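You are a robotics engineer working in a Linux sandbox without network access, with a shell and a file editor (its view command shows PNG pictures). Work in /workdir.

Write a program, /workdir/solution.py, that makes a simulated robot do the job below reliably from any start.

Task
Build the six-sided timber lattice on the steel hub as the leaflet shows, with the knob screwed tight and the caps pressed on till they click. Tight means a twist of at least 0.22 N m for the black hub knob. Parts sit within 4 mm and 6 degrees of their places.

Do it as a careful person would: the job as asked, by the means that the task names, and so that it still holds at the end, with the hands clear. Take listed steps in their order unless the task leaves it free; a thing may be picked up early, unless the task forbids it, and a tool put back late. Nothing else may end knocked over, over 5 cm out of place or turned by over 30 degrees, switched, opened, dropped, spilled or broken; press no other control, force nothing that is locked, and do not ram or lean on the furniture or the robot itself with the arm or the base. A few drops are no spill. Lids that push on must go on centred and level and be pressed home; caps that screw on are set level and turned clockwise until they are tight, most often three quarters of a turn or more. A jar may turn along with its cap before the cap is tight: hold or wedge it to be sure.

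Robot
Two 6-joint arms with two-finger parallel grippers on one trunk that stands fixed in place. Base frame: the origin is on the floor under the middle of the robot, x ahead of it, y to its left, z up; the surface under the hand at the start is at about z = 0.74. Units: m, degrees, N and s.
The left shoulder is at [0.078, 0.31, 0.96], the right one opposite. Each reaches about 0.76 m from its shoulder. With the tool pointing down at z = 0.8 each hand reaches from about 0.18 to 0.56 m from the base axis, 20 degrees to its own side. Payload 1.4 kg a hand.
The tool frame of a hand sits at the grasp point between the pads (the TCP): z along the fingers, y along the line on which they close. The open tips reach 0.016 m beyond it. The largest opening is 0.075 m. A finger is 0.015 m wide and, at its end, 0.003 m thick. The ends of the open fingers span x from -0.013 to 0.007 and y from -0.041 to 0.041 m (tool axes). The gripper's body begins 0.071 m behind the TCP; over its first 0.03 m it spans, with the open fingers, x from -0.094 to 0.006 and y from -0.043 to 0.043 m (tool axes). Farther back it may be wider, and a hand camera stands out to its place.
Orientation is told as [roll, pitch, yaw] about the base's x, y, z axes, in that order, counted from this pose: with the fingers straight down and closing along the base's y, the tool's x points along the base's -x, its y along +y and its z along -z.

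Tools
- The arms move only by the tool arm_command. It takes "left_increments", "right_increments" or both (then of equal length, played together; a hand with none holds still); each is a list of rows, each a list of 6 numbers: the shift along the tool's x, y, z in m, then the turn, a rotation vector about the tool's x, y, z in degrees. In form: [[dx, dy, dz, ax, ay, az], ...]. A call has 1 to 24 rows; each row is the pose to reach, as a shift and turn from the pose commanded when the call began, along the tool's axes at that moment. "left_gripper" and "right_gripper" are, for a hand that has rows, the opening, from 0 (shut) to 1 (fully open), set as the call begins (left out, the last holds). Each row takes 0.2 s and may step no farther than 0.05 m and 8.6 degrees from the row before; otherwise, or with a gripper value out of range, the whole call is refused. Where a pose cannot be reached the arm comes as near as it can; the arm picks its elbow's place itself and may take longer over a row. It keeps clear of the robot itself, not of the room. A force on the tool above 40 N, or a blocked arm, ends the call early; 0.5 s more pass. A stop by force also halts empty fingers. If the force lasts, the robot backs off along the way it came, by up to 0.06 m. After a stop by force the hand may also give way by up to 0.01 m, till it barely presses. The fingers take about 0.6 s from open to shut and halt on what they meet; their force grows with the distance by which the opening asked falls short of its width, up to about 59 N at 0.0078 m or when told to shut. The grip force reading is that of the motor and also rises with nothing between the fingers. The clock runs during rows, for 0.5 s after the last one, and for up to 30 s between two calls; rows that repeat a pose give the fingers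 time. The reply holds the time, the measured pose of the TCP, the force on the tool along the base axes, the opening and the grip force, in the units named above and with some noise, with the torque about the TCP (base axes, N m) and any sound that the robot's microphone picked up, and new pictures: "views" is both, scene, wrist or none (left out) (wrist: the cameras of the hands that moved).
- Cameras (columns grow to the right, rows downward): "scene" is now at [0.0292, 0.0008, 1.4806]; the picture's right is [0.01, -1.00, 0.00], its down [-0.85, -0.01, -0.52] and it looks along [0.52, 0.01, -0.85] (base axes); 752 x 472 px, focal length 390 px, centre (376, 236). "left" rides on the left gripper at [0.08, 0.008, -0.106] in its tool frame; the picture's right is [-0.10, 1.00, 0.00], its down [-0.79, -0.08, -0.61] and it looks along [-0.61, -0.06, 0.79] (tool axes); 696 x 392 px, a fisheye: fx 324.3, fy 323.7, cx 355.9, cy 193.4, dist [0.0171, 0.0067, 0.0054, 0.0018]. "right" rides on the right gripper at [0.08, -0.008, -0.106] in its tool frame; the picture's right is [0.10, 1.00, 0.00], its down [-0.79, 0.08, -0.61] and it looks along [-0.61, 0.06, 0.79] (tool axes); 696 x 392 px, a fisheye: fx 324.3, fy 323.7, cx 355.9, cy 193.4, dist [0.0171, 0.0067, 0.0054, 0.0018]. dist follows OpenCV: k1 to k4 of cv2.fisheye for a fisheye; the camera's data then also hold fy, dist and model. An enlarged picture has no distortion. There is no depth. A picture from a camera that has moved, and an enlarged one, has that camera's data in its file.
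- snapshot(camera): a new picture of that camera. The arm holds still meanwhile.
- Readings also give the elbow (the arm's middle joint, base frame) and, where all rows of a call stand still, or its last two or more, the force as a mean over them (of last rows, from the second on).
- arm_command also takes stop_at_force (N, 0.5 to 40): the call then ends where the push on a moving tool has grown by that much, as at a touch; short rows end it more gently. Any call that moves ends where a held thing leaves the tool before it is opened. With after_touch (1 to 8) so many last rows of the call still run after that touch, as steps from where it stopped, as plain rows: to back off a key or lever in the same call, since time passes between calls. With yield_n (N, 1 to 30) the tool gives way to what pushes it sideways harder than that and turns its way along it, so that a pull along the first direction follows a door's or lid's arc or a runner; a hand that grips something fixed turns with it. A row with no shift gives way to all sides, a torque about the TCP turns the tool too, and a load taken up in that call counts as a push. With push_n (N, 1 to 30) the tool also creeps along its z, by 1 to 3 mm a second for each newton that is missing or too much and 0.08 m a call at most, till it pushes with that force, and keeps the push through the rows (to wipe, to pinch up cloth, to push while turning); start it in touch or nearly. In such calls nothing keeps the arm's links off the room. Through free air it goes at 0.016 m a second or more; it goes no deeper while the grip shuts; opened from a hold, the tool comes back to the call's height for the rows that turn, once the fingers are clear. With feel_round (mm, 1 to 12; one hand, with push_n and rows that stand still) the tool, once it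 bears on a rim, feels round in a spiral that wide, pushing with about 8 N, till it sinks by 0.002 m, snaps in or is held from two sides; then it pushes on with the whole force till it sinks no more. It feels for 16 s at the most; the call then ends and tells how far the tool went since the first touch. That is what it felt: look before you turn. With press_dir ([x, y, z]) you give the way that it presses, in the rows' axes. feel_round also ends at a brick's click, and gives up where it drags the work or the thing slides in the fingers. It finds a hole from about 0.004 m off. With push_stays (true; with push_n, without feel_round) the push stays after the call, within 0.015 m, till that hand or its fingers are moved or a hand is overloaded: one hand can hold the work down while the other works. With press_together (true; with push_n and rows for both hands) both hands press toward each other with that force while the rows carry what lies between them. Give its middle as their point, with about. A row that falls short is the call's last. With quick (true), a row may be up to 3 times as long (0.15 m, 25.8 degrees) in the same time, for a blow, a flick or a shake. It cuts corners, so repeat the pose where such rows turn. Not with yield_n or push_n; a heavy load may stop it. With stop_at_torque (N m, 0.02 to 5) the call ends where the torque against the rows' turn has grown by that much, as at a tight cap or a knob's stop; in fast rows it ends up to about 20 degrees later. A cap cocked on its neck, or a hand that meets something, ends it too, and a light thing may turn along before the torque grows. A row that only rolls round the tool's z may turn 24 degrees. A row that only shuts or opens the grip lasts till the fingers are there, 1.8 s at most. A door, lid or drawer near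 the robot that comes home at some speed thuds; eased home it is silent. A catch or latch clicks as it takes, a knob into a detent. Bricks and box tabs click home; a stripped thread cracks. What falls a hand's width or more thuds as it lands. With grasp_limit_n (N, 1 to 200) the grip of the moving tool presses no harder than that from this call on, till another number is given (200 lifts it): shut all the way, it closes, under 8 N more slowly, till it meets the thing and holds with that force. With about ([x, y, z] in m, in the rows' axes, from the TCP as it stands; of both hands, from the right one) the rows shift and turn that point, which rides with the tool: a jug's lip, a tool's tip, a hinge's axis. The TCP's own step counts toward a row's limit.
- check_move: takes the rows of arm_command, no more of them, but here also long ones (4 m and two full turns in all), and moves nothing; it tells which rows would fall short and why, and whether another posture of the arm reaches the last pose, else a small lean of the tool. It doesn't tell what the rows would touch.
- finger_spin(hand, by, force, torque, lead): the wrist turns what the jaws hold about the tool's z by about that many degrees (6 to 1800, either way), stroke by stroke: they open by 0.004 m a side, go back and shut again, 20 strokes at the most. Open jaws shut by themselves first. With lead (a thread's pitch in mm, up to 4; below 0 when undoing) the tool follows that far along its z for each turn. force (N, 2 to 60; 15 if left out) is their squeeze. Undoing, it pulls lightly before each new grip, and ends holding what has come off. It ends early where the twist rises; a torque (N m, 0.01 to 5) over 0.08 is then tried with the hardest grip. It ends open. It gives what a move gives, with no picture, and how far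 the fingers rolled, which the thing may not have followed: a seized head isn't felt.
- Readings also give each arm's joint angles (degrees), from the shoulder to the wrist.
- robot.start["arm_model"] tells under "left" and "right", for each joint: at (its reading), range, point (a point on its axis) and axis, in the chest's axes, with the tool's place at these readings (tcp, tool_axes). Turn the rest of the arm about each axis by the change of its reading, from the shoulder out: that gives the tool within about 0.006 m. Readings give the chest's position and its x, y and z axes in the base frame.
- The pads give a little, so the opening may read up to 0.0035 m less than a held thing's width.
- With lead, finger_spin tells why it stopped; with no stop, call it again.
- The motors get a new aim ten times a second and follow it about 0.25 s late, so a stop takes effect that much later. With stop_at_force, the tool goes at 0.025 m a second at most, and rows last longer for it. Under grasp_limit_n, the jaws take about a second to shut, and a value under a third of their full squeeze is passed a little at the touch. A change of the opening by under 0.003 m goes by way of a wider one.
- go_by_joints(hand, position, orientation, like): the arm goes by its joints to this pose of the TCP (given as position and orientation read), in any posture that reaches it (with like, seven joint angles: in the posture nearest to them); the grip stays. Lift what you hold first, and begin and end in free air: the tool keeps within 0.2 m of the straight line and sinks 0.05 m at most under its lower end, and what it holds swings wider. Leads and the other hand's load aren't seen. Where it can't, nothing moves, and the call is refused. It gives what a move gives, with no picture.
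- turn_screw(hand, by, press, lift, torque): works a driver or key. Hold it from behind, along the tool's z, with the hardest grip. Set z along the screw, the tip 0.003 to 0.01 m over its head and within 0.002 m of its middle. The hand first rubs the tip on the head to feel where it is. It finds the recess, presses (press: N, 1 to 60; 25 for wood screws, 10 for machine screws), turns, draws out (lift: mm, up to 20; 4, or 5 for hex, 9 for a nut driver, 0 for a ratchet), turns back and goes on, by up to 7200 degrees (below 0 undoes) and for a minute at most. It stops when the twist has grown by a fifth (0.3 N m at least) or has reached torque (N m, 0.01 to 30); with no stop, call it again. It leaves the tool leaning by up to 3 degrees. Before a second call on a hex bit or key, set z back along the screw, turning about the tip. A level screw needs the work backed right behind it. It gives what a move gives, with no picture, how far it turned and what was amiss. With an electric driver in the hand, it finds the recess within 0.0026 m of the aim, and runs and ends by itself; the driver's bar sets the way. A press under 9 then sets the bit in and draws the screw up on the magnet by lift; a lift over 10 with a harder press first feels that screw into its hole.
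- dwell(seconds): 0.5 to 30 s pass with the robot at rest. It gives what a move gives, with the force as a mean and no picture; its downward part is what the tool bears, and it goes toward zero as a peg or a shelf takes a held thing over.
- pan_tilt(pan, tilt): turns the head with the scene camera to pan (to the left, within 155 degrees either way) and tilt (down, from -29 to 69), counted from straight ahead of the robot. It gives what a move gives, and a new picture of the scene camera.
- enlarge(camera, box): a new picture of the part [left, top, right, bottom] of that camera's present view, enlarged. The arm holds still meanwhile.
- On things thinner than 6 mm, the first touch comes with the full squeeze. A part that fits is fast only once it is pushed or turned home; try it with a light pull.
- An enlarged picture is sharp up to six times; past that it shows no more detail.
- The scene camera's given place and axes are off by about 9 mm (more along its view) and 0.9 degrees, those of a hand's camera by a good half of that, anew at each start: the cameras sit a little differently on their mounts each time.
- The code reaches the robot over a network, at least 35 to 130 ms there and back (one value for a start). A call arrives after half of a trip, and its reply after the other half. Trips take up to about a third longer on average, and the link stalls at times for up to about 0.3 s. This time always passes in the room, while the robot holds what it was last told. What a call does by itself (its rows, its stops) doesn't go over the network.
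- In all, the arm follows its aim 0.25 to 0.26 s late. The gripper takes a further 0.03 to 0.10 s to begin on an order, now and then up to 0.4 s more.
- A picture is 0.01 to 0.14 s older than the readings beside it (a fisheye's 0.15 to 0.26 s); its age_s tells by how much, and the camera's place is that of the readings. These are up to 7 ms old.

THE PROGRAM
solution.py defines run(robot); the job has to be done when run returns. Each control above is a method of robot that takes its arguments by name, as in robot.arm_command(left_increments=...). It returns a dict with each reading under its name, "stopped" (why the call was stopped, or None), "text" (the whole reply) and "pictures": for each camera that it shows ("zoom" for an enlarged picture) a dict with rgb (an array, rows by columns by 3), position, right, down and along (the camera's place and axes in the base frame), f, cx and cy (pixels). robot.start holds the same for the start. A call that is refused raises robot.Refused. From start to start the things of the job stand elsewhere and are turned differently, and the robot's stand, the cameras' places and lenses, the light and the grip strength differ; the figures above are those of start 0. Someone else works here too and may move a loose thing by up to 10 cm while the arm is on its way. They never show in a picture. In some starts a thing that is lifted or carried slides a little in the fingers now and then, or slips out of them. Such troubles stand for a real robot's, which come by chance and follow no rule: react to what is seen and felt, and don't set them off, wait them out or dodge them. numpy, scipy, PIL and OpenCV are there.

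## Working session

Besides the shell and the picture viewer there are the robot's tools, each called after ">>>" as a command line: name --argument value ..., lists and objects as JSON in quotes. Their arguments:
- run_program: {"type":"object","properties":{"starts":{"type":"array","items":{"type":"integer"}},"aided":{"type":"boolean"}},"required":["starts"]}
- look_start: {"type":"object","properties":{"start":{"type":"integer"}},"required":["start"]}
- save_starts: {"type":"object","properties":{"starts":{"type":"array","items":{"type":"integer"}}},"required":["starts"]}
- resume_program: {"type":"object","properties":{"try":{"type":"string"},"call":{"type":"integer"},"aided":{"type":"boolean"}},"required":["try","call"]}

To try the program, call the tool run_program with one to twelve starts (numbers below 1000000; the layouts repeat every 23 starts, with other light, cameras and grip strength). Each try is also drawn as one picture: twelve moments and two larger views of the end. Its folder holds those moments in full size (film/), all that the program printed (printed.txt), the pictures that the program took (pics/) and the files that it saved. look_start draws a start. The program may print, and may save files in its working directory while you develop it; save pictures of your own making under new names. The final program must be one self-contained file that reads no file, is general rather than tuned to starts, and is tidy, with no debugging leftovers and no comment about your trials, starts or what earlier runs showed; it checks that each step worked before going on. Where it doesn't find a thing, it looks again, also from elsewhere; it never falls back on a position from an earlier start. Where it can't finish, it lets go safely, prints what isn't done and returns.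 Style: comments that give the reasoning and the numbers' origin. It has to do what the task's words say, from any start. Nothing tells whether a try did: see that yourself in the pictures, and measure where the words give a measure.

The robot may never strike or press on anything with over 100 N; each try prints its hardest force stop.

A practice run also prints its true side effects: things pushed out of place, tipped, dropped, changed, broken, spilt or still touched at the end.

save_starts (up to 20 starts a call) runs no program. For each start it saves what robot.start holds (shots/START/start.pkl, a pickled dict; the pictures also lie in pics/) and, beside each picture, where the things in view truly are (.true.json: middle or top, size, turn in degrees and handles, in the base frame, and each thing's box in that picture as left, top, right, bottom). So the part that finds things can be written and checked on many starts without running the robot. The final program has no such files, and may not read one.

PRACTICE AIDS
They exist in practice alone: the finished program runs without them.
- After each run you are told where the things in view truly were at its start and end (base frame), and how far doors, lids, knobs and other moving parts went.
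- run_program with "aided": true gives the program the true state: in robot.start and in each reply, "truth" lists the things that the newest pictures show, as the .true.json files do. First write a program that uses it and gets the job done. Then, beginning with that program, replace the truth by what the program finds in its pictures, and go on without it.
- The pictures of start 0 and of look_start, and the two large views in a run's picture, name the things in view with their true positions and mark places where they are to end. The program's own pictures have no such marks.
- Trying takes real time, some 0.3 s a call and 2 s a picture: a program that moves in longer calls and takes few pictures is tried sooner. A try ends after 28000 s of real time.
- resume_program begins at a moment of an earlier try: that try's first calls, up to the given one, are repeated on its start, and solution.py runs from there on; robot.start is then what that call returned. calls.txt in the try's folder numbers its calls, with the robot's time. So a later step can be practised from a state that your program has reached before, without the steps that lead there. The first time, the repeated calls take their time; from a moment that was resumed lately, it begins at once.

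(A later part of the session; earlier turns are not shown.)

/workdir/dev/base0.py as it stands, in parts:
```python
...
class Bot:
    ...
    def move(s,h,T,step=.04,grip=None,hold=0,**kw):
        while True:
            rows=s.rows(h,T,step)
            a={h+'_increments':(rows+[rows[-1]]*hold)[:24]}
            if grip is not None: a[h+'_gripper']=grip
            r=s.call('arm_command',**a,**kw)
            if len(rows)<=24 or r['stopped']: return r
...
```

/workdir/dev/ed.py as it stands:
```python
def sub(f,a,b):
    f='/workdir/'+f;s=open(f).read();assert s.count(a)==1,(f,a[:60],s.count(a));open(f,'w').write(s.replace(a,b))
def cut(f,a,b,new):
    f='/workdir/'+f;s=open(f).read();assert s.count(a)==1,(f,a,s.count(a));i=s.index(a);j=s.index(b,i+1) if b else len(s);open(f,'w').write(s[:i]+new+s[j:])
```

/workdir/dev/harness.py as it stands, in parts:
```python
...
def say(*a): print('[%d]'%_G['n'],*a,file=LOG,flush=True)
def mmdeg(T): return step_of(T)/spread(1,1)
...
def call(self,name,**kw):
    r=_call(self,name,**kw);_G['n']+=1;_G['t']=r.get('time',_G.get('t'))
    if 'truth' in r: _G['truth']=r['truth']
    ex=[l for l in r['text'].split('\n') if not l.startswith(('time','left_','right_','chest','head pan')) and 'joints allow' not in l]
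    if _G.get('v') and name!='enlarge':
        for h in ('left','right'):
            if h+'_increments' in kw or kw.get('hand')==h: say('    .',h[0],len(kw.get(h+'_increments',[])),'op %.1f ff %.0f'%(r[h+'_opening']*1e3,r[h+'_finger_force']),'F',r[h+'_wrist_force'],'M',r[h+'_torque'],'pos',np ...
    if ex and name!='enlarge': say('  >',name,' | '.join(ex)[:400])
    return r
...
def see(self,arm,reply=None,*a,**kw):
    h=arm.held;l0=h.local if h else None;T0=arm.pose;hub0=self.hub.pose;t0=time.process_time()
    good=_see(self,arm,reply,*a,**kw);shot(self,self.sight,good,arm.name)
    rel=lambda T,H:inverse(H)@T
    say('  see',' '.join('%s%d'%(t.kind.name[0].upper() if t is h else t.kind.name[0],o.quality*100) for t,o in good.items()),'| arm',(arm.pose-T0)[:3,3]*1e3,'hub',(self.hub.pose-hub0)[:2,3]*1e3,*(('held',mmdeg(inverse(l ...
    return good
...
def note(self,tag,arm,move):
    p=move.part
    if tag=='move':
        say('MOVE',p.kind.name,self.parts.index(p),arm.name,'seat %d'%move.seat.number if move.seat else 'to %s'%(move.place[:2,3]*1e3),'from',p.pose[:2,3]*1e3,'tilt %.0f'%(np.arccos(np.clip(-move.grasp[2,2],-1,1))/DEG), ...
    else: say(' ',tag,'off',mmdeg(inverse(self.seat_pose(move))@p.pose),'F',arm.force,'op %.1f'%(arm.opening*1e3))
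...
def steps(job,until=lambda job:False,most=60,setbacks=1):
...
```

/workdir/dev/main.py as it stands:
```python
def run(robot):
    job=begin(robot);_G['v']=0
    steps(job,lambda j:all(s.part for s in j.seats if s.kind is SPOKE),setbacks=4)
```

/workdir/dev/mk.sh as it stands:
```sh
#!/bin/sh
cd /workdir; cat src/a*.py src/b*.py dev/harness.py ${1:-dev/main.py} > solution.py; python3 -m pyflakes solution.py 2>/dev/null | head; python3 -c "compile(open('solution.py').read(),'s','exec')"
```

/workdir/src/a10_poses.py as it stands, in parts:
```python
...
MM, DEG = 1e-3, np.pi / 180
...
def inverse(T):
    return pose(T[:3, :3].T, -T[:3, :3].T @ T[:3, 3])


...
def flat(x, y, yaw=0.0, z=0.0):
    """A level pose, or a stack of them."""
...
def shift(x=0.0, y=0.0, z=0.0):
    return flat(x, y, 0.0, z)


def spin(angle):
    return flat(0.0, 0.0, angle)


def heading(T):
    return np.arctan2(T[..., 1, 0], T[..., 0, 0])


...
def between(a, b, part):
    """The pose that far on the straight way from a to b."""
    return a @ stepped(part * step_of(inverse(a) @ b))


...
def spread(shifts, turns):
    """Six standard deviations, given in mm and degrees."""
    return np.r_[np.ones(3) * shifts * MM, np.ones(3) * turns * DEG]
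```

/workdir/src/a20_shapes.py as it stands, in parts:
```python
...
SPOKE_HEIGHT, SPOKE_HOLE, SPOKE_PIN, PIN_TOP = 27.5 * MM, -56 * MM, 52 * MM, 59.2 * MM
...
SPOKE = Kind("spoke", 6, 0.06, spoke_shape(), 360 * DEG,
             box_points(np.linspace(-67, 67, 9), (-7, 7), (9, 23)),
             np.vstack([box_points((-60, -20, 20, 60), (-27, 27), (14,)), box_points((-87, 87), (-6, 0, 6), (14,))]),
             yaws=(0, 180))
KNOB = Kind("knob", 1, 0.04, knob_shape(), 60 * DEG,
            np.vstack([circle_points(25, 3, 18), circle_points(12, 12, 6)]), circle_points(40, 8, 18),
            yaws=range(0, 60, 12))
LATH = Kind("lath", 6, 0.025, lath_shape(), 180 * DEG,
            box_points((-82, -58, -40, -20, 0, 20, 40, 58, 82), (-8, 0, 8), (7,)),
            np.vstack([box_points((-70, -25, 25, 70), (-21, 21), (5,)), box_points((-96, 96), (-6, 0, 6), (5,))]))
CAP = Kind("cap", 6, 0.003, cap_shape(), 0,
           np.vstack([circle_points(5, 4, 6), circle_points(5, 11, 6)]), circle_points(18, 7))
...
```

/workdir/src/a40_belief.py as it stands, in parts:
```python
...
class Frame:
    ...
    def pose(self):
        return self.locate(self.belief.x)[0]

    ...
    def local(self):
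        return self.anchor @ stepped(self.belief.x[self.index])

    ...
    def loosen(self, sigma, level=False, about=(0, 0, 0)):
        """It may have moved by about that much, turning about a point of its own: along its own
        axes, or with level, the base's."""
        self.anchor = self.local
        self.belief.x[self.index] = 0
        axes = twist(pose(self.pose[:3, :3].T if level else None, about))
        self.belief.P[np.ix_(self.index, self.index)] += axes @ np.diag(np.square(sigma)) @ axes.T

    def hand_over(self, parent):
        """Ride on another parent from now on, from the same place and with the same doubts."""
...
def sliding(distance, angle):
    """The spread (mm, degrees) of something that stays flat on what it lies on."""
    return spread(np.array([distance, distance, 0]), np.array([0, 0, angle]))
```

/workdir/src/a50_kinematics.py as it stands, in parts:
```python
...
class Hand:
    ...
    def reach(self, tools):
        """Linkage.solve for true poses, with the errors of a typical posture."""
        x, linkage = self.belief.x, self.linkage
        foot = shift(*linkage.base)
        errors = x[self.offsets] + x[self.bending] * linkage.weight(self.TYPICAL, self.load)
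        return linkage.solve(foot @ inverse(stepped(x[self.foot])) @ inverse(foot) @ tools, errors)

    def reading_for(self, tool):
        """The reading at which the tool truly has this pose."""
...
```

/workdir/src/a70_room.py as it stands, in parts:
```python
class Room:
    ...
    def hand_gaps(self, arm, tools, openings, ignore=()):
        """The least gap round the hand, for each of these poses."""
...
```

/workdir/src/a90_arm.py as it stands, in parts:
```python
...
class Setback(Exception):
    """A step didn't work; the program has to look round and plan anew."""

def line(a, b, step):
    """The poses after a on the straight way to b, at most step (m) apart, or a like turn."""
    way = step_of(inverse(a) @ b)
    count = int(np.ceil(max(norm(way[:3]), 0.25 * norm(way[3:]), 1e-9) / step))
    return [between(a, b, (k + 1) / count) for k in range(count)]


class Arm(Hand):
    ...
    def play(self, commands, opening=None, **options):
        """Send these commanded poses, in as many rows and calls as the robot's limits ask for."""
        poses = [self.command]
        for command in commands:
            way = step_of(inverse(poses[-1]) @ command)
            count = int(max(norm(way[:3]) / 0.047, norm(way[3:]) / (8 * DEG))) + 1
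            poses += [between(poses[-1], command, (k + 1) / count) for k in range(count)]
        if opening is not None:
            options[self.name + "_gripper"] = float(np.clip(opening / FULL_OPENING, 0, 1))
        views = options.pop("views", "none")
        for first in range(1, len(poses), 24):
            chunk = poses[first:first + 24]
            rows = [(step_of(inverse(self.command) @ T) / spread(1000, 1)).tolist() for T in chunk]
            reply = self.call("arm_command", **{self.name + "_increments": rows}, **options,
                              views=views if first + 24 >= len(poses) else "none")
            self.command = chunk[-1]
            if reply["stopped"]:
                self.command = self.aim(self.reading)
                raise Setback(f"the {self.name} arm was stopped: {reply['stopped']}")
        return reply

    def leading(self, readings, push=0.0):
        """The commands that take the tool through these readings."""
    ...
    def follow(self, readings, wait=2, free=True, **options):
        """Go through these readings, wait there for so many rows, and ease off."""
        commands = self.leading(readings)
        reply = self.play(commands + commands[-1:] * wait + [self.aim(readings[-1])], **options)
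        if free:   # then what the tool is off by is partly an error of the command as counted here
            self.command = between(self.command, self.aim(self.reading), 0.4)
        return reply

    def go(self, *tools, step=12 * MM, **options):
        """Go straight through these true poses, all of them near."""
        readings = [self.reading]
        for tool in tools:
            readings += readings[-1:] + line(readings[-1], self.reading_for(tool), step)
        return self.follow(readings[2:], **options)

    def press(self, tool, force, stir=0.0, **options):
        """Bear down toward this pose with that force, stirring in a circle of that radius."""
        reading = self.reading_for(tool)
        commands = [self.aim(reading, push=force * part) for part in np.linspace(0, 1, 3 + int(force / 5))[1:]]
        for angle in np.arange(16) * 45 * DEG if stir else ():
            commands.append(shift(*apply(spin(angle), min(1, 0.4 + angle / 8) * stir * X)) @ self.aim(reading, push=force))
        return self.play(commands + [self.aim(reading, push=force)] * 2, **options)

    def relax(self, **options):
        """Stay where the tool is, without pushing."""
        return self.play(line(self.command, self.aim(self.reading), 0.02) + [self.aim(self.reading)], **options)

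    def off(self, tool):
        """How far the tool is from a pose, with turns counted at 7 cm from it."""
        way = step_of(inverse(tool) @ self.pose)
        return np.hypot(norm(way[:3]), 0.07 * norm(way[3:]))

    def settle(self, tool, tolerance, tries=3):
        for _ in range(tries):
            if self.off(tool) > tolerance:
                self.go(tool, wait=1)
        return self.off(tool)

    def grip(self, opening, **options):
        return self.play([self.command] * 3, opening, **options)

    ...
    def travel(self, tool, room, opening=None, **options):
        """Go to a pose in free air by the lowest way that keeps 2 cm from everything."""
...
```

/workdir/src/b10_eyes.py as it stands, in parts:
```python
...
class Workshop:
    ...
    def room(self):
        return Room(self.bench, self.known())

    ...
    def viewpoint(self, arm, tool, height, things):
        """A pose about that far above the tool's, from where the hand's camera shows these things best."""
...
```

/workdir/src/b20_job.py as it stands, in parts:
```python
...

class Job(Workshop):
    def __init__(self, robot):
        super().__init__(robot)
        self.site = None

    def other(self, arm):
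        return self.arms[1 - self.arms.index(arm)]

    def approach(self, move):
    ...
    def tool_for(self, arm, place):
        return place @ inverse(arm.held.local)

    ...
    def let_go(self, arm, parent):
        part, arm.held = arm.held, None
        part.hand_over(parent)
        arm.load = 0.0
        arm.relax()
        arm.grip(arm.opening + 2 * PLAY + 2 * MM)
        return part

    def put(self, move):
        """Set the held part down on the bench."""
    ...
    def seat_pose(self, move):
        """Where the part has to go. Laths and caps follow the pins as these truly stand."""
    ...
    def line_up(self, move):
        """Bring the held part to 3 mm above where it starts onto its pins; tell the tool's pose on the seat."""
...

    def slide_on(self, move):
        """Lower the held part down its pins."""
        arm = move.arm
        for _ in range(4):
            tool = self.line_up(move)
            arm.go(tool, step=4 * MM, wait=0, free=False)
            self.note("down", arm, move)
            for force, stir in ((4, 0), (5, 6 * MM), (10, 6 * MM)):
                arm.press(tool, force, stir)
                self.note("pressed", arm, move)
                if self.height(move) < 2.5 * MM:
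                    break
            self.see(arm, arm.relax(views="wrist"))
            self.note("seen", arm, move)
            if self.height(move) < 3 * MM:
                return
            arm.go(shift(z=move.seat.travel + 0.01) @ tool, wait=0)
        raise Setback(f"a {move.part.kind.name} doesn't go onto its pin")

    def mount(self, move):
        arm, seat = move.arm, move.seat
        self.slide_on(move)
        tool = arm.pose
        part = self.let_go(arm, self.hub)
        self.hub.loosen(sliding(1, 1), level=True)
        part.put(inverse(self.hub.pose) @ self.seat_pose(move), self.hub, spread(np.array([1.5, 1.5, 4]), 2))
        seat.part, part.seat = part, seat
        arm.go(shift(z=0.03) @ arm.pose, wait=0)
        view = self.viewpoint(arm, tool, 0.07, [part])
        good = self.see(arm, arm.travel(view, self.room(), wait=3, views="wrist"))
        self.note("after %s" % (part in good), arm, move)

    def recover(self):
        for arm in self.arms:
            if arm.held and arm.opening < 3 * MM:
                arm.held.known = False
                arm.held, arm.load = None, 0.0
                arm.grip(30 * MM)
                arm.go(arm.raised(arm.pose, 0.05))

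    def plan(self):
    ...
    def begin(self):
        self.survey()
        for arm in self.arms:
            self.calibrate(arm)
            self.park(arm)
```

```bash
cd /workdir; cat runs/018_start2/log.txt | cut -c1-150
```

```text
[427] op 0.0374
[428] 1460 lag -0.3 M 0.22 0.10 0.06 F [-1.4 -1.9 13.8] q6 -10
[429] 1520 lag -0.0 M 0.15 0.16 0.09 F [ 2.1  0.5 14.2] q6 45
[430] 1580 lag -0.0 M -0.54 0.42 0.07 F [ 3.1  2.8 14.3] q6 104
[431]   see K81 h74 s71 s78 s96 s67 s91 s99 | arm [ 0.6 -0.4 -0.2] hub [-0.1  0.0] held [-0.2  0.1 -0.3  0.1  0.0 -0.1] 1.4s
[431] hub [-0.0  0.1  0.0  0.0  0.0  0.0]
[437]   see h70 s79 s74 s59 s84 s99 s88 k87 c89 c86 | arm [-0.1  0.5 -0.2] hub [ 0.0 -0.1] 1.5s
[437] knob on hub [  -0.3   -0.3   29.8    0.1    0.4 -116.4]
[440] op 0.0373
[441] 1640 lag -0.2 M -0.24 0.47 0.00 F [ 2.1  2.1 13.6] q6 -10
[442] 1700 lag 0.0 M 0.15 0.30 0.08 F [ 1.4  1.0 13.1] q6 45
[443] 1760 lag 0.4 M -0.01 -0.14 0.03 F [ 0.1 -0.1 13.3] q6 103
[444]   see K83 h82 s88 s78 s91 s67 s92 s99 | arm [ 0.1  0.3 -0.3] hub [-0.0 -0.0] held [-0.1  0.1 -0.1 -0.2  0.0  0.0] 1.4s
[444] hub [-0.1  0.0  0.0  0.0  0.0 -0.1]
[450]   see h70 s70 s78 s81 s55 s87 s97 k83 c86 c88 | arm [-0.2  0.4 -0.1] hub [ 0.0 -0.0] 1.4s
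[450] knob on hub [  -0.2   -0.3   29.0    0.2    0.0 -115.4]
[452] op 0.0372
[453] 1820 lag 0.0 M 0.17 0.03 0.02 F [-1.5 -1.8 13.6] q6 -11
[454] 1880 lag 0.5 M 0.50 -0.42 0.02 F [ 0.0  0.3 13.4] q6 44
[455] 1940 lag -0.1 M -0.41 0.30 -0.01 F [ 2.5  1.0 14.6] q6 103
[456]   see K85 h79 s91 s73 s87 s61 s90 s99 | arm [ 0.6 -0.5 -0.3] hub [-0.0  0.0] held [-0.5 -0.1 -0.2 -0.0 -0.0 -0.1] 1.4s
[456] hub [-0.1  0.0  0.0  0.0  0.0 -0.1]
[462]   see h70 s75 s80 s83 s88 s60 s83 k84 c82 c81 | arm [-0.1  0.5 -0.2] hub [ 0.0 -0.1] 1.2s
[462] knob on hub [  -0.3   -0.2   28.4   -0.1    0.3 -115.5]
[464] op 0.0375
[488] 2084 lag -0.6 M -0.16 0.24 0.10 F [-1.7 -1.3 13.1] q6 68
[489] 2090 lag 0.3 M -0.04 -0.44 0.10 F [ 0.3  1.5 13.7] q6 72
[494] 2120 lag 0.1 M -0.26 -0.04 0.10 F [ 1.1  0.5 13.2] q6 103
[495]   see K83 h78 s70 s77 s91 s64 s88 s99 | arm [-0.2  0.2 -0.4] hub [-0.0 -0.0] held [-0.0  0.0 -0.2 -0.0 -0.0 -0.1] 1.3s
[495] hub [-0.1 -0.0  0.0  0.0  0.0 -0.2]
[501]   see h72 s80 s71 s83 s60 s91 s86 k85 c86 c82 | arm [-0.7  1.3 -0.0] hub [-0.0 -0.0] 1.7s
[501] knob on hub [  -0.2   -0.2   27.6    0.0    0.2 -115.2]
[505] op 0.0374
[513] 2168 lag -0.3 M 0.47 -0.35 0.10 F [-4.5 -3.7 12.0] q6 -22
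[516] 2186 lag 0.5 M -0.20 0.32 0.12 F [-1.5 -3.3 11.1] q6 -6
[517] 2192 lag 0.8 M 0.20 0.10 0.17 F [-0.2 -1.1 11.2] q6 -1
[518] 2198 lag 1.5 M 0.34 -0.06 0.26 F [-1.6 -3.1 13.2] q6 4
[519] 2204 lag 1.8 M 0.14 0.11 0.29 F [ 0.3  1.0 13.0] q6 9
[520] 2210 lag 1.8 M -0.17 0.14 0.31 F [ 2.7  1.5 13.0] q6 15
[521] 2216 lag 2.0 M 0.25 -0.37 0.28 F [-0.2  0.5 13.9] q6 20
[522] 2222 lag 1.7 M 0.00 -0.35 0.20 F [ 2.6  2.2 11.7] q6 26
[523] 2228 lag 2.0 M -0.05 0.24 0.34 F [ 0.9 -0.1 12.3] q6 31
[524] 2234 lag 2.4 M -0.29 0.26 0.38 F [ 4.3  3.0 12.1] q6 36
[525] 2240 lag 2.1 M -0.04 0.02 0.34 F [ 1.6  1.2 13.5] q6 42
[526] 2246 lag 1.8 M 0.07 -0.13 0.34 F [ 1.9  0.5 13.2] q6 48
[527] 2252 lag 2.1 M -0.13 0.03 0.44 F [ 1.0  0.6 14.4] q6 53
[528] 2258 lag 2.2 M 0.03 -0.06 0.33 F [-2.3 -1.2 13.4] q6 59
[529] 2264 lag 2.0 M -0.15 -0.05 0.39 F [ 1.7  1.4 13.6] q6 65
[530] 2270 lag 1.7 M 0.15 -0.02 0.31 F [ 2.0  1.1 12.5] q6 71
[531] 2276 lag 1.9 M -0.02 -0.06 0.33 F [ 1.6  1.5 12.3] q6 77
[532] 2282 lag 1.8 M -0.06 0.11 0.37 F [ 0.7  1.0 12.9] q6 83
[533] 2288 lag 1.9 M -0.04 0.25 0.33 F [ 2.3  0.4 13.9] q6 89
[534] 2294 lag 2.0 M 0.31 -0.58 0.23 F [ 0.2 -0.4 14.0] q6 95
[535] 2300 lag 1.9 M -0.28 -0.10 0.32 F [ 1.1  2.4 14.0] q6 101
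[536]   see K83 l99 h65 s73 s56 s90 s71 s75 s71 | arm [ 0.0 -0.0 -0.3] hub [-2.8 -0.6] held [-0.1  0.2  0.0  0.0  0.1  0.1] 3.0s
[536] hub [-2.4  1.7  0.0  0.0  0.0 28.4]
[542]   see h64 s53 s77 s69 s86 k83 c90 c84 | arm [-0.7  0.8 -0.1] hub [-0.4  0.1] 1.1s
[542] knob on hub [   0.0   -0.5   28.0    0.3    0.0 -141.4]
[546] op 0.037
[547] 2306 lag 1.6 M 0.02 -0.08 0.34 F [-2.3 -2.8 14.6] q6 -65
[548] 2312 lag 2.2 M 0.13 0.06 0.37 F [-1.2 -0.9 15.1] q6 -60
[549] 2318 lag 2.0 M 0.07 0.24 0.36 F [ 0.8 -1.3 13.5] q6 -54
[550] 2324 lag 2.3 M -0.05 0.27 0.34 F [ 0.1 -0.7 15.7] q6 -48
[551] 2330 lag 2.1 M -0.14 0.47 0.34 F [-0.1 -1.8 14.9] q6 -43
[552] 2336 lag 1.3 M 0.18 -0.24 0.30 F [-2.3 -1.3 14.1] q6 -36
[553] 2342 lag 1.8 M -0.03 0.35 0.36 F [-1.0 -1.6 13.4] q6 -31
[554] 2348 lag 1.8 M 0.04 0.42 0.31 F [ 0.6 -2.2 15.0] q6 -26
[555] 2354 lag 1.9 M -0.05 0.31 0.33 F [-0.9 -1.7 14.7] q6 -20
[556] 2360 lag 1.8 M 0.14 -0.12 0.36 F [-0.7 -0.7 14.0] q6 -15
[557] 2366 lag 1.5 M -0.04 0.32 0.22 F [-0.8 -2.9 12.5] q6 -9
[558] 2372 lag 1.9 M 0.05 -0.03 0.45 F [ 0.0 -0.8 13.7] q6 -4
[559] 2378 lag 2.1 M 0.04 0.01 0.40 F [-0.9 -1.3 12.5] q6 1
[560] 2384 lag 2.0 M -0.05 0.31 0.38 F [ 3.2  1.9 13.1] q6 7
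[561] 2390 lag 2.2 M -0.02 0.07 0.42 F [ 1.8  0.8 13.8] q6 12
[562] 2396 lag 2.1 M 0.10 0.14 0.33 F [ 1.6  0.2 13.7] q6 18
[563] 2402 lag 1.6 M 0.02 -0.11 0.27 F [ 2.1  0.8 14.7] q6 24
[564] 2408 lag 1.8 M 0.00 -0.22 0.26 F [ 0.7  0.7 13.7] q6 29
[565] 2414 lag 1.9 M -0.29 0.35 0.37 F [ 4.1  2.9 13.3] q6 34
[566] 2420 lag 2.1 M 0.26 -0.23 0.35 F [ 0.9  0.2 13.7] q6 40
[567] 2426 lag 1.9 M -0.06 0.15 0.34 F [ 3.0  0.5 13.6] q6 46
[568] 2432 lag 2.1 M 0.11 -0.03 0.41 F [ 1.8 -0.2 15.4] q6 51
[569] 2438 lag 2.4 M 0.14 0.02 0.37 F [ 0.8 -0.1 14.2] q6 57
[570] 2444 lag 2.2 M -0.14 -0.21 0.41 F [ 2.2  1.1 15.9] q6 63
[571] 2450 lag 1.9 M 0.05 -0.21 0.30 F [ 2.2  2.4 12.7] q6 68
[572] 2456 lag 2.2 M 0.17 -0.10 0.34 F [ 0.3 -0.4 14.0] q6 74
[573] 2462 lag 1.8 M -0.21 0.28 0.39 F [ 2.8  0.6 13.3] q6 80
[574] 2468 lag 1.8 M 0.04 -0.11 0.34 F [ 0.9  0.3 13.2] q6 86
[575] 2474 lag 2.2 M 0.06 -0.09 0.30 F [ 0.4  0.9 13.1] q6 92
[576] 2480 lag 2.5 M 0.17 -0.25 0.37 F [-0.2 -0.8 13.7] q6 98
[577] 2486 lag 1.7 M -0.40 0.34 0.41 F [ 2.8  1.7 13.2] q6 105
[578]   see K86 s68 s52 s77 s73 | arm [ 0.1  0.1 -0.2] hub [-4.4 -2.7] held [ 0.2 -0.0 -0.1  0.1 -0.0  0.1] 1.5s
[578] hub [-7.5  3.7  0.0  0.0  0.0 28.7]
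[584]   see h66 s65 s74 s69 s87 k84 c84 c82 | arm [ 0.2 -0.2 -0.0] hub [-0.7  0.8] 1.4s
[584] knob on hub [   0.1   -0.5   27.8    0.3    0.1 -145.4]
[587] op 0.0374
[588] 2492 lag 1.1 M 0.23 -0.55 0.32 F [-3.6 -2.7 14.4] q6 -60
[589] 2498 lag 1.6 M 0.15 -0.20 0.33 F [-2.4 -1.0 14.8] q6 -55
[590] 2504 lag 2.1 M -0.34 0.34 0.29 F [ 0.8  3.1 14.8] q6 -49
[591] 2510 lag 1.9 M -0.33 0.36 0.23 F [ 0.4  1.0 15.2] q6 -44
[592] 2516 lag 2.0 M 0.01 0.10 0.35 F [-1.0 -1.3 14.0] q6 -38
[593] 2522 lag 1.8 M 0.20 -0.24 0.31 F [-1.8 -2.0 13.9] q6 -33
[594] 2528 lag 2.2 M -0.25 0.10 0.33 F [-0.7 -0.2 14.7] q6 -27
[595] 2534 lag 2.2 M 0.02 0.11 0.30 F [-0.4 -0.4 14.3] q6 -22
[596] 2540 lag 2.3 M 0.07 0.13 0.36 F [-0.1  0.0 14.6] q6 -16
[597] 2546 lag 2.0 M -0.23 0.06 0.34 F [ 1.0  3.6 13.8] q6 -11
[598] 2552 lag 2.1 M 0.35 -0.12 0.31 F [ 0.2  0.3 14.1] q6 -5
[599] 2558 lag 2.1 M -0.17 -0.11 0.38 F [-1.1  1.0 13.3] q6 0
[600] 2564 lag 2.1 M 0.02 -0.19 0.30 F [-2.4 -0.7 12.8] q6 6
[601] 2570 lag 1.9 M -0.05 0.10 0.30 F [ 1.4  0.8 13.9] q6 11
[602] 2576 lag 1.9 M -0.29 0.25 0.33 F [ 3.4  3.3 14.1] q6 16
[603] 2582 lag 2.0 M 0.03 0.03 0.32 F [ 1.5  2.8 13.5] q6 22
[604] 2588 lag 1.8 M 0.00 0.01 0.33 F [ 0.5  0.7 13.4] q6 28
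[605] 2594 lag 2.1 M -0.03 0.23 0.38 F [ 1.9  1.1 13.7] q6 33
[606] 2600 lag 1.4 M -0.27 0.09 0.34 F [ 1.5  1.5 13.3] q6 39
[607] 2606 lag 1.7 M -0.36 0.32 0.38 F [ 3.4  3.4 13.3] q6 44
[608] 2612 lag 1.6 M -0.24 0.42 0.37 F [ 2.4  2.0 15.1] q6 50
[609] 2618 lag 1.8 M -0.09 -0.26 0.22 F [-2.8  0.0 15.1] q6 56
[610] 2624 lag 1.9 M -0.09 -0.36 0.27 F [-0.3  0.9 12.8] q6 61
[611] 2630 lag 1.6 M -0.31 0.28 0.31 F [ 1.6  0.9 13.7] q6 67
[612] 2636 lag 1.8 M -0.20 0.38 0.36 F [ 1.8  2.5 13.6] q6 73
[613] 2642 lag 1.9 M -0.13 0.03 0.36 F [ 3.1  1.8 12.8] q6 79
[614] 2648 lag 1.7 M -0.24 0.34 0.37 F [ 2.6  2.1 12.9] q6 85
[615] 2654 lag 1.6 M -0.18 0.62 0.43 F [ 4.3  2.9 12.7] q6 91
[616] 2660 lag 1.8 M -0.13 0.24 0.40 F [ 2.8  1.2 13.4] q6 97
[617] 2666 lag 1.9 M 0.29 -0.53 0.29 F [ 0.6 -0.4 16.0] q6 103
[618]   see K85 h66 s61 s70 s93 s71 | arm [ 0.1  0.0 -0.1] hub [-2.4 -0.5] held [-0.3  0.0 -0.2  0.0 -0.0  0.1] 1.7s
[618] hub [-9.3  6.2  0.0  0.0  0.0 33.7]
[624]   see h65 s55 s66 s60 s86 k82 c88 c82 | arm [0.0 0.0 0.2] hub [ 0.1 -0.1] 1.2s
[624] knob on hub [   0.1   -0.5   27.9   -0.0    0.5 -148.4]
[627] op 0.0376
[628] 2672 lag 2.7 M -0.36 0.38 0.29 F [ 0.8 -1.9 13.3] q6 -63
[629] 2678 lag 2.6 M 0.26 -0.02 0.40 F [-2.8 -1.1 15.5] q6 -57
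[630] 2684 lag 3.1 M 0.02 0.06 0.37 F [-2.0 -0.1 14.5] q6 -52
[631] 2690 lag 2.8 M -0.25 0.55 0.29 F [ 0.3  0.4 13.7] q6 -46
[632] 2696 lag 2.0 M 0.25 -0.44 0.34 F [-2.3 -2.6 13.9] q6 -40
[633] 2702 lag 2.6 M 0.05 0.33 0.32 F [-0.5 -1.9 13.4] q6 -35
[634] 2708 lag 2.6 M -0.06 0.23 0.39 F [-0.5 -0.3 15.1] q6 -29
[635] 2714 lag 2.4 M 0.17 -0.26 0.36 F [-1.6 -2.1 12.5] q6 -24
[636] 2720 lag 2.1 M 0.12 0.19 0.27 F [-2.3 -3.4 12.3] q6 -18
[637] 2726 lag 2.3 M 0.38 -0.16 0.30 F [-1.6 -2.7 14.8] q6 -13
[638] 2732 lag 2.2 M -0.19 0.38 0.28 F [ 2.4  1.4 14.1] q6 -7
[639] 2738 lag 2.1 M 0.39 0.06 0.30 F [-1.4 -1.4 13.1] q6 -2
[640] 2744 lag 2.5 M -0.39 0.37 0.39 F [ 3.9  5.1 14.2] q6 3
[641] 2750 lag 2.6 M 0.17 -0.08 0.35 F [ 0.4  0.3 13.8] q6 9
[642] 2756 lag 2.6 M 0.02 -0.02 0.40 F [-1.2 -2.3 12.9] q6 14
[643] 2762 lag 2.4 M -0.25 0.24 0.34 F [ 2.9  2.1 15.8] q6 20
[644] 2768 lag 2.4 M -0.22 0.29 0.38 F [ 2.6  3.3 14.1] q6 26
[645] 2774 lag 2.4 M -0.21 0.40 0.33 F [ 3.9  1.1 14.7] q6 31
[646] 2780 lag 2.5 M 0.28 -0.26 0.31 F [-1.3  0.5 13.7] q6 36
[647] 2786 lag 2.4 M 0.01 0.06 0.34 F [ 1.0  0.7 14.2] q6 42
[648] 2792 lag 2.5 M 0.18 -0.42 0.30 F [ 0.0  0.4 15.4] q6 48
[649] 2798 lag 2.6 M 0.21 0.07 0.38 F [-1.1 -2.0 11.6] q6 53
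[650] 2804 lag 2.4 M -0.04 0.09 0.36 F [ 1.4  0.5 13.8] q6 59
[651] 2810 lag 2.6 M -0.06 0.10 0.37 F [ 1.1  1.6 13.4] q6 65
[652] 2816 lag 2.5 M 0.05 0.09 0.31 F [ 2.8  0.5 14.0] q6 70
[653] 2822 lag 2.7 M 0.02 -0.05 0.32 F [ 0.7 -1.0 13.2] q6 76
[654] 2828 lag 2.7 M 0.00 -0.28 0.38 F [ 0.7  0.5 14.4] q6 82
[655] 2834 lag 2.5 M 0.07 0.03 0.33 F [ 1.0  0.7 15.0] q6 88
[656] 2840 lag 2.9 M 0.01 0.16 0.48 F [ 2.2  1.1 14.6] q6 94
[657]   see K82 c83 l95 l91 s59 s66 s75 s80 | arm [ 0.5 -0.0 -0.3] hub [-4.6  0.5] held [-0.9 -0.3 -0.7 -0.1  0.1 -0.0] 1.7s
[657] hub [-11.9   9.9   0.0   0.0   0.0  46.0]
[661]   see h77 s86 s89 s80 s80 s89 s72 k74 c79 l94 | arm [-0.1  0.1  0.0] hub [0.0 0.0] 1.4s
[661] knob on hub [  -0.1   -0.5   26.8   -0.5    0.1 -151.6]
[662]   see k76 h90 s92 s89 s85 s93 s83 s82 c79 l95 | arm [ 0.1  0.2 -0.0] hub [-0.1  0.2] 1.3s
[662] [ 0.5  1.1 -0.5  0.0 -0.0  1.3]
[662] [ 0.3  1.1 -0.3 -0.5 -0.1  1.5]
[662] [-0.1  1.7 -0.2 -0.1 -0.2  1.7]
[662] [-0.1  1.5 -0.2 -0.0 -0.1  1.7]
[662] [ 0.3  1.7 -0.7  0.3  0.1  1.7]
[662] [ 0.6  1.5 -0.7  0.2  0.1  1.6]
```

```bash
cd /workdir; PYTHONPATH=dev python3 - <<'E'
from ed import *
sub('src/a90_arm.py','''def line(a, b, step):''','''class Stop(Setback):
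    """The robot has ended a move early."""


def line(a, b, step):''')
sub('src/a90_arm.py','raise Setback(f"the {self.name} arm was stopped','raise Stop(f"the {self.name} arm was stopped')
cut('src/b20_job.py','    def slide_on(self, move):','    def recover(self):','''    def slide_on(self, move):
        """Lower the held part down its pins, as far as it goes freely."""
        arm, rest = move.arm, PROUD[move.part.kind]
        for _ in range(4):
            tool = shift(z=rest) @ self.line_up(move)
            arm.go(tool, step=4 * MM, wait=0, free=False)
            self.note("down", arm, move)
            for force, stir in ((4, 0), (5, 6 * MM), (10, 6 * MM)):
                arm.press(tool, force, stir)
                self.note("pressed", arm, move)
                if self.height(move) < rest + 2 * MM:
                    break
            self.see(arm, arm.relax(views="wrist"))
            self.note("seen", arm, move)
            if self.height(move) < rest + 2.5 * MM:
                return
            arm.go(shift(z=move.seat.travel + 0.01) @ tool, wait=0)
        raise Setback(f"a {move.part.kind.name} doesn't go onto its pin")

    def stroke(self, move, place):
        """The tool's poses, 5 degrees apart, on the longest clockwise turn of a knob from that pose."""
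        tools = place @ spin(-np.arange(41) * 5 * DEG) @ move.grasp
        free = (move.arm.reach(tools)[1] > 8 * DEG) & (self.room().hand_gaps(move.arm, tools, 60 * MM, [move.part]) > 0)
        return tools[:np.argmin(np.r_[free, False])]

    def tighten(self, arm, tools):
        """Go on through these poses until the knob is tight; tell the twist that it has taken."""
        arm.press(tools[0], HOLD_DOWN)
        twists = [0.0]
        for tool in [half for a, b in zip(tools, tools[1:]) for half in (between(a, b, 0.5), b)]:
            arm.play(arm.leading([arm.reading_for(tool)], HOLD_DOWN))
            twists.append(arm.torque[2] - IDLE_TWIST)
            # One reading is off by 0.025 N m, so three count together.
            if np.mean(twists[-3:]) > TIGHT or len(twists) > 8 and np.mean(twists[-3:]) < 0.06:
                break
        say("twists", np.round(np.array(twists) * 100).astype(int), arm.force)
        return np.mean(twists[-3:])

    def screw(self, move):
        """Turn the knob home, stroke by stroke. Leaning on it keeps the hub from turning along."""
        arm, knob = move.arm, move.part
        yaw, twist = heading(inverse(self.hub.pose) @ knob.pose), 0.0
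        for _ in range(25):
            height = (inverse(self.hub.pose) @ knob.pose)[2, 3]
            tools = self.stroke(move, self.hub.pose @ flat(0, 0, yaw, height))
            if twist < 0.06 and len(tools) > 1:
                try:
                    arm.press(tools[0], HOLD_DOWN / 2)
                    arm.play(arm.leading([arm.reading_for(tool) for tool in tools], HOLD_DOWN / 2), stop_at_torque=0.12)
                    tools = tools[:0]
                except Stop:
                    tools = tools[np.argmin([arm.off(tool) for tool in tools]):]
            if len(tools) > 1:
                twist = self.tighten(arm, tools[:16])
            arm.relax()
            if twist > TIGHT:
                return
            self.let_go(arm, self.hub)
            starts = self.hub.pose @ flat(0, 0, heading(knob.local) + np.arange(6) * 60 * DEG, height)
            start = max(starts, key=lambda place: len(self.stroke(move, place)))
            back = (heading(start) - heading(arm.pose @ inverse(move.grasp)) + 30 * DEG) % (2 * np.pi) - 30 * DEG
            way = [start @ spin(-angle) @ move.grasp for angle in np.linspace(back, 0, 24)]
            knob.put(inverse(self.hub.pose) @ start, self.hub, spread(np.array([0.3, 0.3, 1.5]), np.array([1, 1, 3])))
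            self.hub.loosen(sliding(0.5, 1), level=True)
            self.see(arm, arm.follow([arm.reading_for(tool) for tool in way], wait=3, views="wrist"))
            yaw = heading(knob.local)
            say("knob", mmdeg(knob.local))
            arm.settle(self.hub.pose @ flat(0, 0, yaw, knob.local[2, 3]) @ move.grasp, 1.5 * MM, 2)
            arm.grip(0)
            knob.hand_over(arm)
            arm.held = knob
        raise Setback("the knob doesn't get tight")

    def click(self, move):
        """Press the held cap home."""
        arm = move.arm
        tool = self.tool_for(arm, self.seat_pose(move))
        for force in (10, 15, 20, 25, 30):
            self.heard.clear()
            arm.press(tool, force)
            self.note("click %d" % force, arm, move)
            if self.heard:
                break

    def mount(self, move):
        arm, seat = move.arm, move.seat
        self.slide_on(move)
        if seat.kind is KNOB:
            self.screw(move)
        if seat.kind is CAP:
            self.click(move)
        tool, turned = arm.pose, move.turn
        part = self.let_go(arm, self.hub)
        self.hub.loosen(sliding(1, 1), level=True)
        for spoke in [seat.part for seat in self.seats if seat.part and seat.kind is SPOKE and part.kind is not SPOKE]:
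            spoke.loosen(sliding(0, 0.5), about=SPOKE_HOLE * X)
        place = inverse(self.hub.pose) @ self.seat_pose(move)
        if seat.kind is KNOB:
            place = flat(0, 0, heading(part.local), place[2, 3])
        part.put(place, self.hub, spread(np.array([1.5, 1.5, 4]), 2))
        seat.part, part.seat = part, seat
        arm.go(shift(z=0.03) @ arm.pose, wait=0)
        view = self.viewpoint(arm, tool, 0.07, [part])
        good = self.see(arm, arm.travel(view, self.room(), wait=3, views="wrist"))
        self.note("after %s" % (part in good), arm, move)

''')
sub('src/b20_job.py','class Job(Workshop):','''# How far above its place a part comes to rest by itself.
PROUD = {SPOKE: 0.0, LATH: 0.0, KNOB: 7.5 * MM, CAP: 3 * MM}
TIGHT = 0.3         # N m: the task's 0.22, and a third more for the error of the reading
IDLE_TWIST = 0.05   # N m that the wrist reads while it turns freely
HOLD_DOWN = 30      # N; under it the hub takes over 0.4 N m before it slips on the bench


class Job(Workshop):''')
sub('dev/harness.py',"if ex and name!='enlarge': say(","if 'click' in r['text']: self.heard.append('click');say([ (k,r[k]) for k in r if 'click' in str(r[k]) and k!='text'])\n    if ex and name!='enlarge': say(")
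E
cat > dev/m1.py <<'E'
def run(robot):
    job=begin(robot,'/workdir/runs/014_start0/state_196.pkl')
    steps(job,setbacks=1)
E
sh dev/mk.sh dev/m1.py
```

```text
(no output)
```

>>> resume_program --try "014_start0" --call 196

```text
start 0: the program ran to its end; ended at 1375 s after 476 calls; force stops 0; side effects: cell knob is still touched; picture: runs/019_start0/film.png
truly, at the start (base frame, m): steel hub middle [0.461, -0.095, 0.76], turned -84.0 degrees; dark spoke middle [0.339, 0.239, 0.77], turned -99.0 degrees; dark spoke middle [0.431, 0.28, 0.77], turned -78.0 degrees; dark spoke middle [0.593, 0.428, 0.77], turned 87.0 degrees; dark spoke middle [0.518, 0.06, 0.77], turned 179.0 degrees; dark spoke middle [0.819, 0.215, 0.77], turned -145.0 degrees; dark spoke middle [0.457, 0.43, 0.77], turned -129.0 degrees; pale lath middle [0.427, -0.362, 0.745], turned -74.0 degrees; pale lath middle [0.672, -0.326, 0.745], turned -44.0 degrees; pale lath middle [0.371, -0.559, 0.745], turned 112.0 degrees; pale lath middle [0.575, -0.443, 0.745], turned -168.0 degrees; pale lath middle [0.412, -0.202, 0.745], turned -174.0 degrees; pale lath middle [0.619, -0.131, 0.745], turned 39.0 degrees; orange pin cap middle [0.362, 0.443, 0.748], turned -111.0 degrees; orange pin cap middle [0.366, 0.363, 0.748], turned -169.0 degrees; orange pin cap middle [0.722, 0.274, 0.748], turned -153.0 degrees
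truly, at the end (base frame, m): steel hub middle [0.418, 0.024, 0.76], turned -37.0 degrees; dark spoke middle [0.431, 0.115, 0.77], turned 81.0 degrees; dark spoke middle [0.504, 0.059, 0.77], turned 21.0 degrees; dark spoke middle [0.492, -0.034, 0.77], turned -38.0 degrees; dark spoke middle [0.332, -0.011, 0.77], turned -158.0 degrees; dark spoke middle [0.406, -0.068, 0.77], turned -98.0 degrees; dark spoke middle [0.345, 0.08, 0.77], turned 141.0 degrees; pale lath middle [0.427, -0.362, 0.745], turned -74.0 degrees; pale lath middle [0.672, -0.326, 0.745], turned -44.0 degrees; pale lath middle [0.371, -0.559, 0.745], turned 112.0 degrees; pale lath middle [0.575, -0.443, 0.745], turned -168.0 degrees; pale lath middle [0.412, -0.202, 0.745], turned -174.0 degrees; pale lath middle [0.619, -0.131, 0.745], turned 39.0 degrees; orange pin cap middle [0.362, 0.443, 0.748], turned -111.0 degrees; orange pin cap middle [0.366, 0.363, 0.748], turned -169.0 degrees; orange pin cap middle [0.722, 0.274, 0.748], turned -153.0 degrees
SETBACK 672 the knob doesn't get tight
calls 672 cpu 74 seated 6
```

```bash
cd /workdir; grep -v "  see " runs/019_start0/log.txt | cut -c1-140 | head -120
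```

```text
[196] MOVE knob 7 right to [ 437.9 -537.5] from [ 551.1 -553.2] tilt 24 at [-7.5  0.0 25.3] w 41 cost 5.2 t 0
[210] MOVE knob 7 right seat 0 from [ 437.7 -538.6] tilt 0 at [-3.0  0.0 24.0] w 41 cost 1.0 t 526.5
[224]   lined off [ 0.4 -0.0 16.8  0.0 -0.0  0.2] F [-1.1 -0.6 -0.3] op 37.6
[225]   down off [-0.6  1.3 10.5  0.2 -0.1 -0.2] F [-2.1 -1.8 -0.7] op 37.6
[226]   pressed off [-0.5  0.2  6.1 -0.3 -0.1 -0.3] F [-0.8 -0.9  2.5] op 37.6
[227]   seen off [ 0.4  0.3  7.0 -0.2 -0.0 -0.5] F [ 0.9  0.0 -1.9] op 37.6
[229]   > arm_command stopped in row 7 (right hand): the torque grew by the amount asked; the commanded pose is now the measured one
[234] twists [0 2 3 3 3] [ 0.0  1.6 27.9]
[239] knob [ -0.1  -0.1  35.1  -0.1   0.2 -81.3]
[243]   > arm_command stopped in row 5 (right hand): the torque grew by the amount asked; the commanded pose is now the measured one
[252] twists [ 0 -5  0 -3 -2 -2  3 -3  2] [ 4.8  3.2 28.3]
[257] knob [-0.2 -0.0 34.7  0.7  1.4 74.3]
[262]   > arm_command stopped in row 4 (right hand): the torque grew by the amount asked; the commanded pose is now the measured one
[271] twists [ 0  5  1  4  4  1 -4  5  6] [-2.7 -3.0 25.7]
[275]   > arm_command right hand out of reach, approached as far as the arm can: row 9 (row 9: joint 6 at its end (1 is at the shoulder); sh
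[276]   > arm_command right hand out of reach, approached as far as the arm can: row 1 (row 1: joint 6 at its end (1 is at the shoulder); sh
[277] knob [  0.0   0.0  34.7   0.0   0.0 -70.2]
[278]   > arm_command right hand out of reach, approached as far as the arm can: row 1 (row 1: joint 6 at its end (1 is at the shoulder); sh
[284]   > arm_command stopped in row 9 (right hand): the torque grew by the amount asked; the commanded pose is now the measured one
[293] twists [ 0 -3 -3 -2  3  0  4 -3  2] [ 0.8  1.5 28.7]
[298] knob [ -0.0   0.0  34.9   0.5   0.0 -76.4]
[302]   > arm_command stopped in row 6 (right hand): the torque grew by the amount asked; the commanded pose is now the measured one
[311] twists [ 0 -3 -5  3 -3 -1  1 -1  3] [ 1.1  0.9 28.8]
[316] knob [ 0.1 -0.2 34.5  0.5 -0.4 71.9]
[321]   > arm_command stopped in row 3 (right hand): the torque grew by the amount asked; the commanded pose is now the measured one
[330] twists [ 0  6  5  3  4  0  7 -2  2] [-0.8 -2.0 27.3]
[334]   > arm_command right hand out of reach, approached as far as the arm can: row 8 (row 8: joint 6 at its end (1 is at the shoulder); sh
[335]   > arm_command right hand out of reach, approached as far as the arm can: row 1 (row 1: joint 6 at its end (1 is at the shoulder); sh
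[336] knob [ -0.1  -0.1  34.4   0.3  -0.1 -64.6]
[337]   > arm_command right hand out of reach, approached as far as the arm can: row 1 (row 1: joint 6 at its end (1 is at the shoulder); sh
[348] knob [ -0.0   0.1  34.6  -0.3   0.9 -83.1]
[353]   > arm_command stopped in row 10 (right hand): the torque grew by the amount asked; the commanded pose is now the measured one
[362] twists [ 0 -1  2 -2 -1 -4  0  0 -2] [ 0.9  0.5 27.8]
[367] knob [  0.0   0.1  34.4  -0.1   0.1 -76.7]
[371]   > arm_command stopped in row 10 (right hand): the torque grew by the amount asked; the commanded pose is now the measured one
[380] twists [ 0  1 -1  0 -3  3 -2 -1 -2] [ 1.4  2.8 28.5]
[385] knob [  0.0   0.1  34.3  -0.2   0.0 -67.6]
[390]   > arm_command stopped in row 4 (right hand): the torque grew by the amount asked; the commanded pose is now the measured one
[399] twists [ 0  3  4  1 -2 -1 -3 -3 -1] [ 0.2  0.0 27.8]
[404] knob [  0.0  -0.0  34.3   0.1   0.1 -91.2]
[409]   > arm_command stopped in row 5 (right hand): the torque grew by the amount asked; the commanded pose is now the measured one
[418] twists [ 0  0  0  3 -2  2  1 -2  1] [ 0.9  0.3 29.2]
[423] knob [ -0.0  -0.0  33.7  -0.1  -0.1 -60.6]
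[428]   > arm_command stopped in row 3 (right hand): the torque grew by the amount asked; the commanded pose is now the measured one
[437] twists [ 0  1  2  0  0  1 -2 -4  0] [ 1.4  1.4 28.5]
[442] knob [  0.0   0.0  33.9   0.2   0.2 -80.3]
[447]   > arm_command stopped in row 5 (right hand): the torque grew by the amount asked; the commanded pose is now the measured one
[456] twists [ 0  0 -3  0  3 -1 -5 -1  2] [ 1.5  1.7 28.4]
[461] knob [-0.2 -0.1 33.7  0.3 -0.1 71.0]
[465]   > arm_command stopped in row 7 (right hand): the torque grew by the amount asked; the commanded pose is now the measured one
[474] twists [0 3 7 2 3 5 5 2 2] [ 1.8  1.1 28.8]
[478]   > arm_command right hand out of reach, approached as far as the arm can: row 12 (row 12: joint 6 at its end (1 is at the shoulder); 
[479]   > arm_command right hand out of reach, approached as far as the arm can: row 1 (row 1: joint 6 at its end (1 is at the shoulder); sh
[480] knob [ -0.1   0.1  32.5   0.3   0.3 -88.3]
[481]   > arm_command right hand out of reach, approached as far as the arm can: row 1 (row 1: joint 6 at its end (1 is at the shoulder); sh
[488]   > arm_command stopped in row 5 (right hand): the torque grew by the amount asked; the commanded pose is now the measured one
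[497] twists [ 0  0  0 -1 -5 -3  3 -2  3] [ 0.1  0.3 28.8]
[502] knob [ -0.0  -0.1  33.5  -0.3  -0.0 -63.2]
[507]   > arm_command stopped in row 4 (right hand): the torque grew by the amount asked; the commanded pose is now the measured one
[516] twists [ 0 -7 -2 -2 -3  2  1 -2 -1] [-2.4 -2.8 28.4]
[521] knob [  0.0   0.0  33.7  -0.2   0.2 -86.8]
[524]   > arm_command stopped in row 14 (right hand): the torque grew by the amount asked; the commanded pose is now the measured one
[529] knob [  0.1  -0.0  33.4  -0.2   0.1 -86.9]
[534]   > arm_command stopped in row 11 (right hand): the torque grew by the amount asked; the commanded pose is now the measured one
[543] twists [ 0  3  2 -2  0  1 -5  2 -4] [-0.7  0.1 27.7]
[548] knob [ -0.0   0.1  33.3  -0.0   0.0 -82.8]
[552]   > arm_command stopped in row 4 (right hand): the torque grew by the amount asked; the commanded pose is now the measured one
[561] twists [ 0 -2 -1 -2 -3  0  1  4 -2] [ 1.4  0.4 29.3]
[566] knob [-0.3 -0.6 33.3 -0.7 -0.0 69.6]
[570]   > arm_command stopped in row 3 (right hand): the torque grew by the amount asked; the commanded pose is now the measured one
[579] twists [0 0 2 4 1 8 5 0 2] [-1.4 -3.0 27.3]
[583]   > arm_command right hand out of reach, approached as far as the arm can: row 9 (row 9: joint 6 at its end (1 is at the shoulder); sh
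[584]   > arm_command right hand out of reach, approached as far as the arm can: row 1 (row 1: joint 6 at its end (1 is at the shoulder); sh
[585] knob [  0.0   0.0  33.3   0.0   0.0 -74.7]
[586]   > arm_command right hand out of reach, approached as far as the arm can: row 1 (row 1: joint 6 at its end (1 is at the shoulder); sh
[592]   > arm_command stopped in row 7 (right hand): the torque grew by the amount asked; the commanded pose is now the measured one
[601] twists [ 0  3 -4  0 -1  0 -5 -4 -3] [ 0.2  0.7 28.2]
[606] knob [ -0.1   0.0  33.4  -0.2   0.9 -60.5]
[611]   > arm_command stopped in row 17 (right hand): the torque grew by the amount asked; the commanded pose is now the measured one
[618] twists [ 0 -1  2  0  0  2 -1] [-0.2 -0.6 26.6]
[623] knob [ -0.1  -0.0  32.5   0.6   0.0 -82.5]
[633] knob [ -0.0  -0.0  32.3   0.1   0.0 -90.4]
[638]   > arm_command stopped in row 12 (right hand): the torque grew by the amount asked; the commanded pose is now the measured one
[645] twists [ 0  2  2  3  0  2 -2] [-0.2  0.5 26.9]
[650] knob [-0.2 -0.1 32.3 -0.7  0.5 31.1]
[655]   > arm_command stopped in row 7 (right hand): the torque grew by the amount asked; the commanded pose is now the measured one
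[664] twists [ 0  0  5 -2  2  0 -2  5 -2] [-1.2 -0.9 26.4]
[669] knob [-0.0 -0.0 31.5 -0.3  0.1 52.1]
[672] SETBACK the knob doesn't get tight
```

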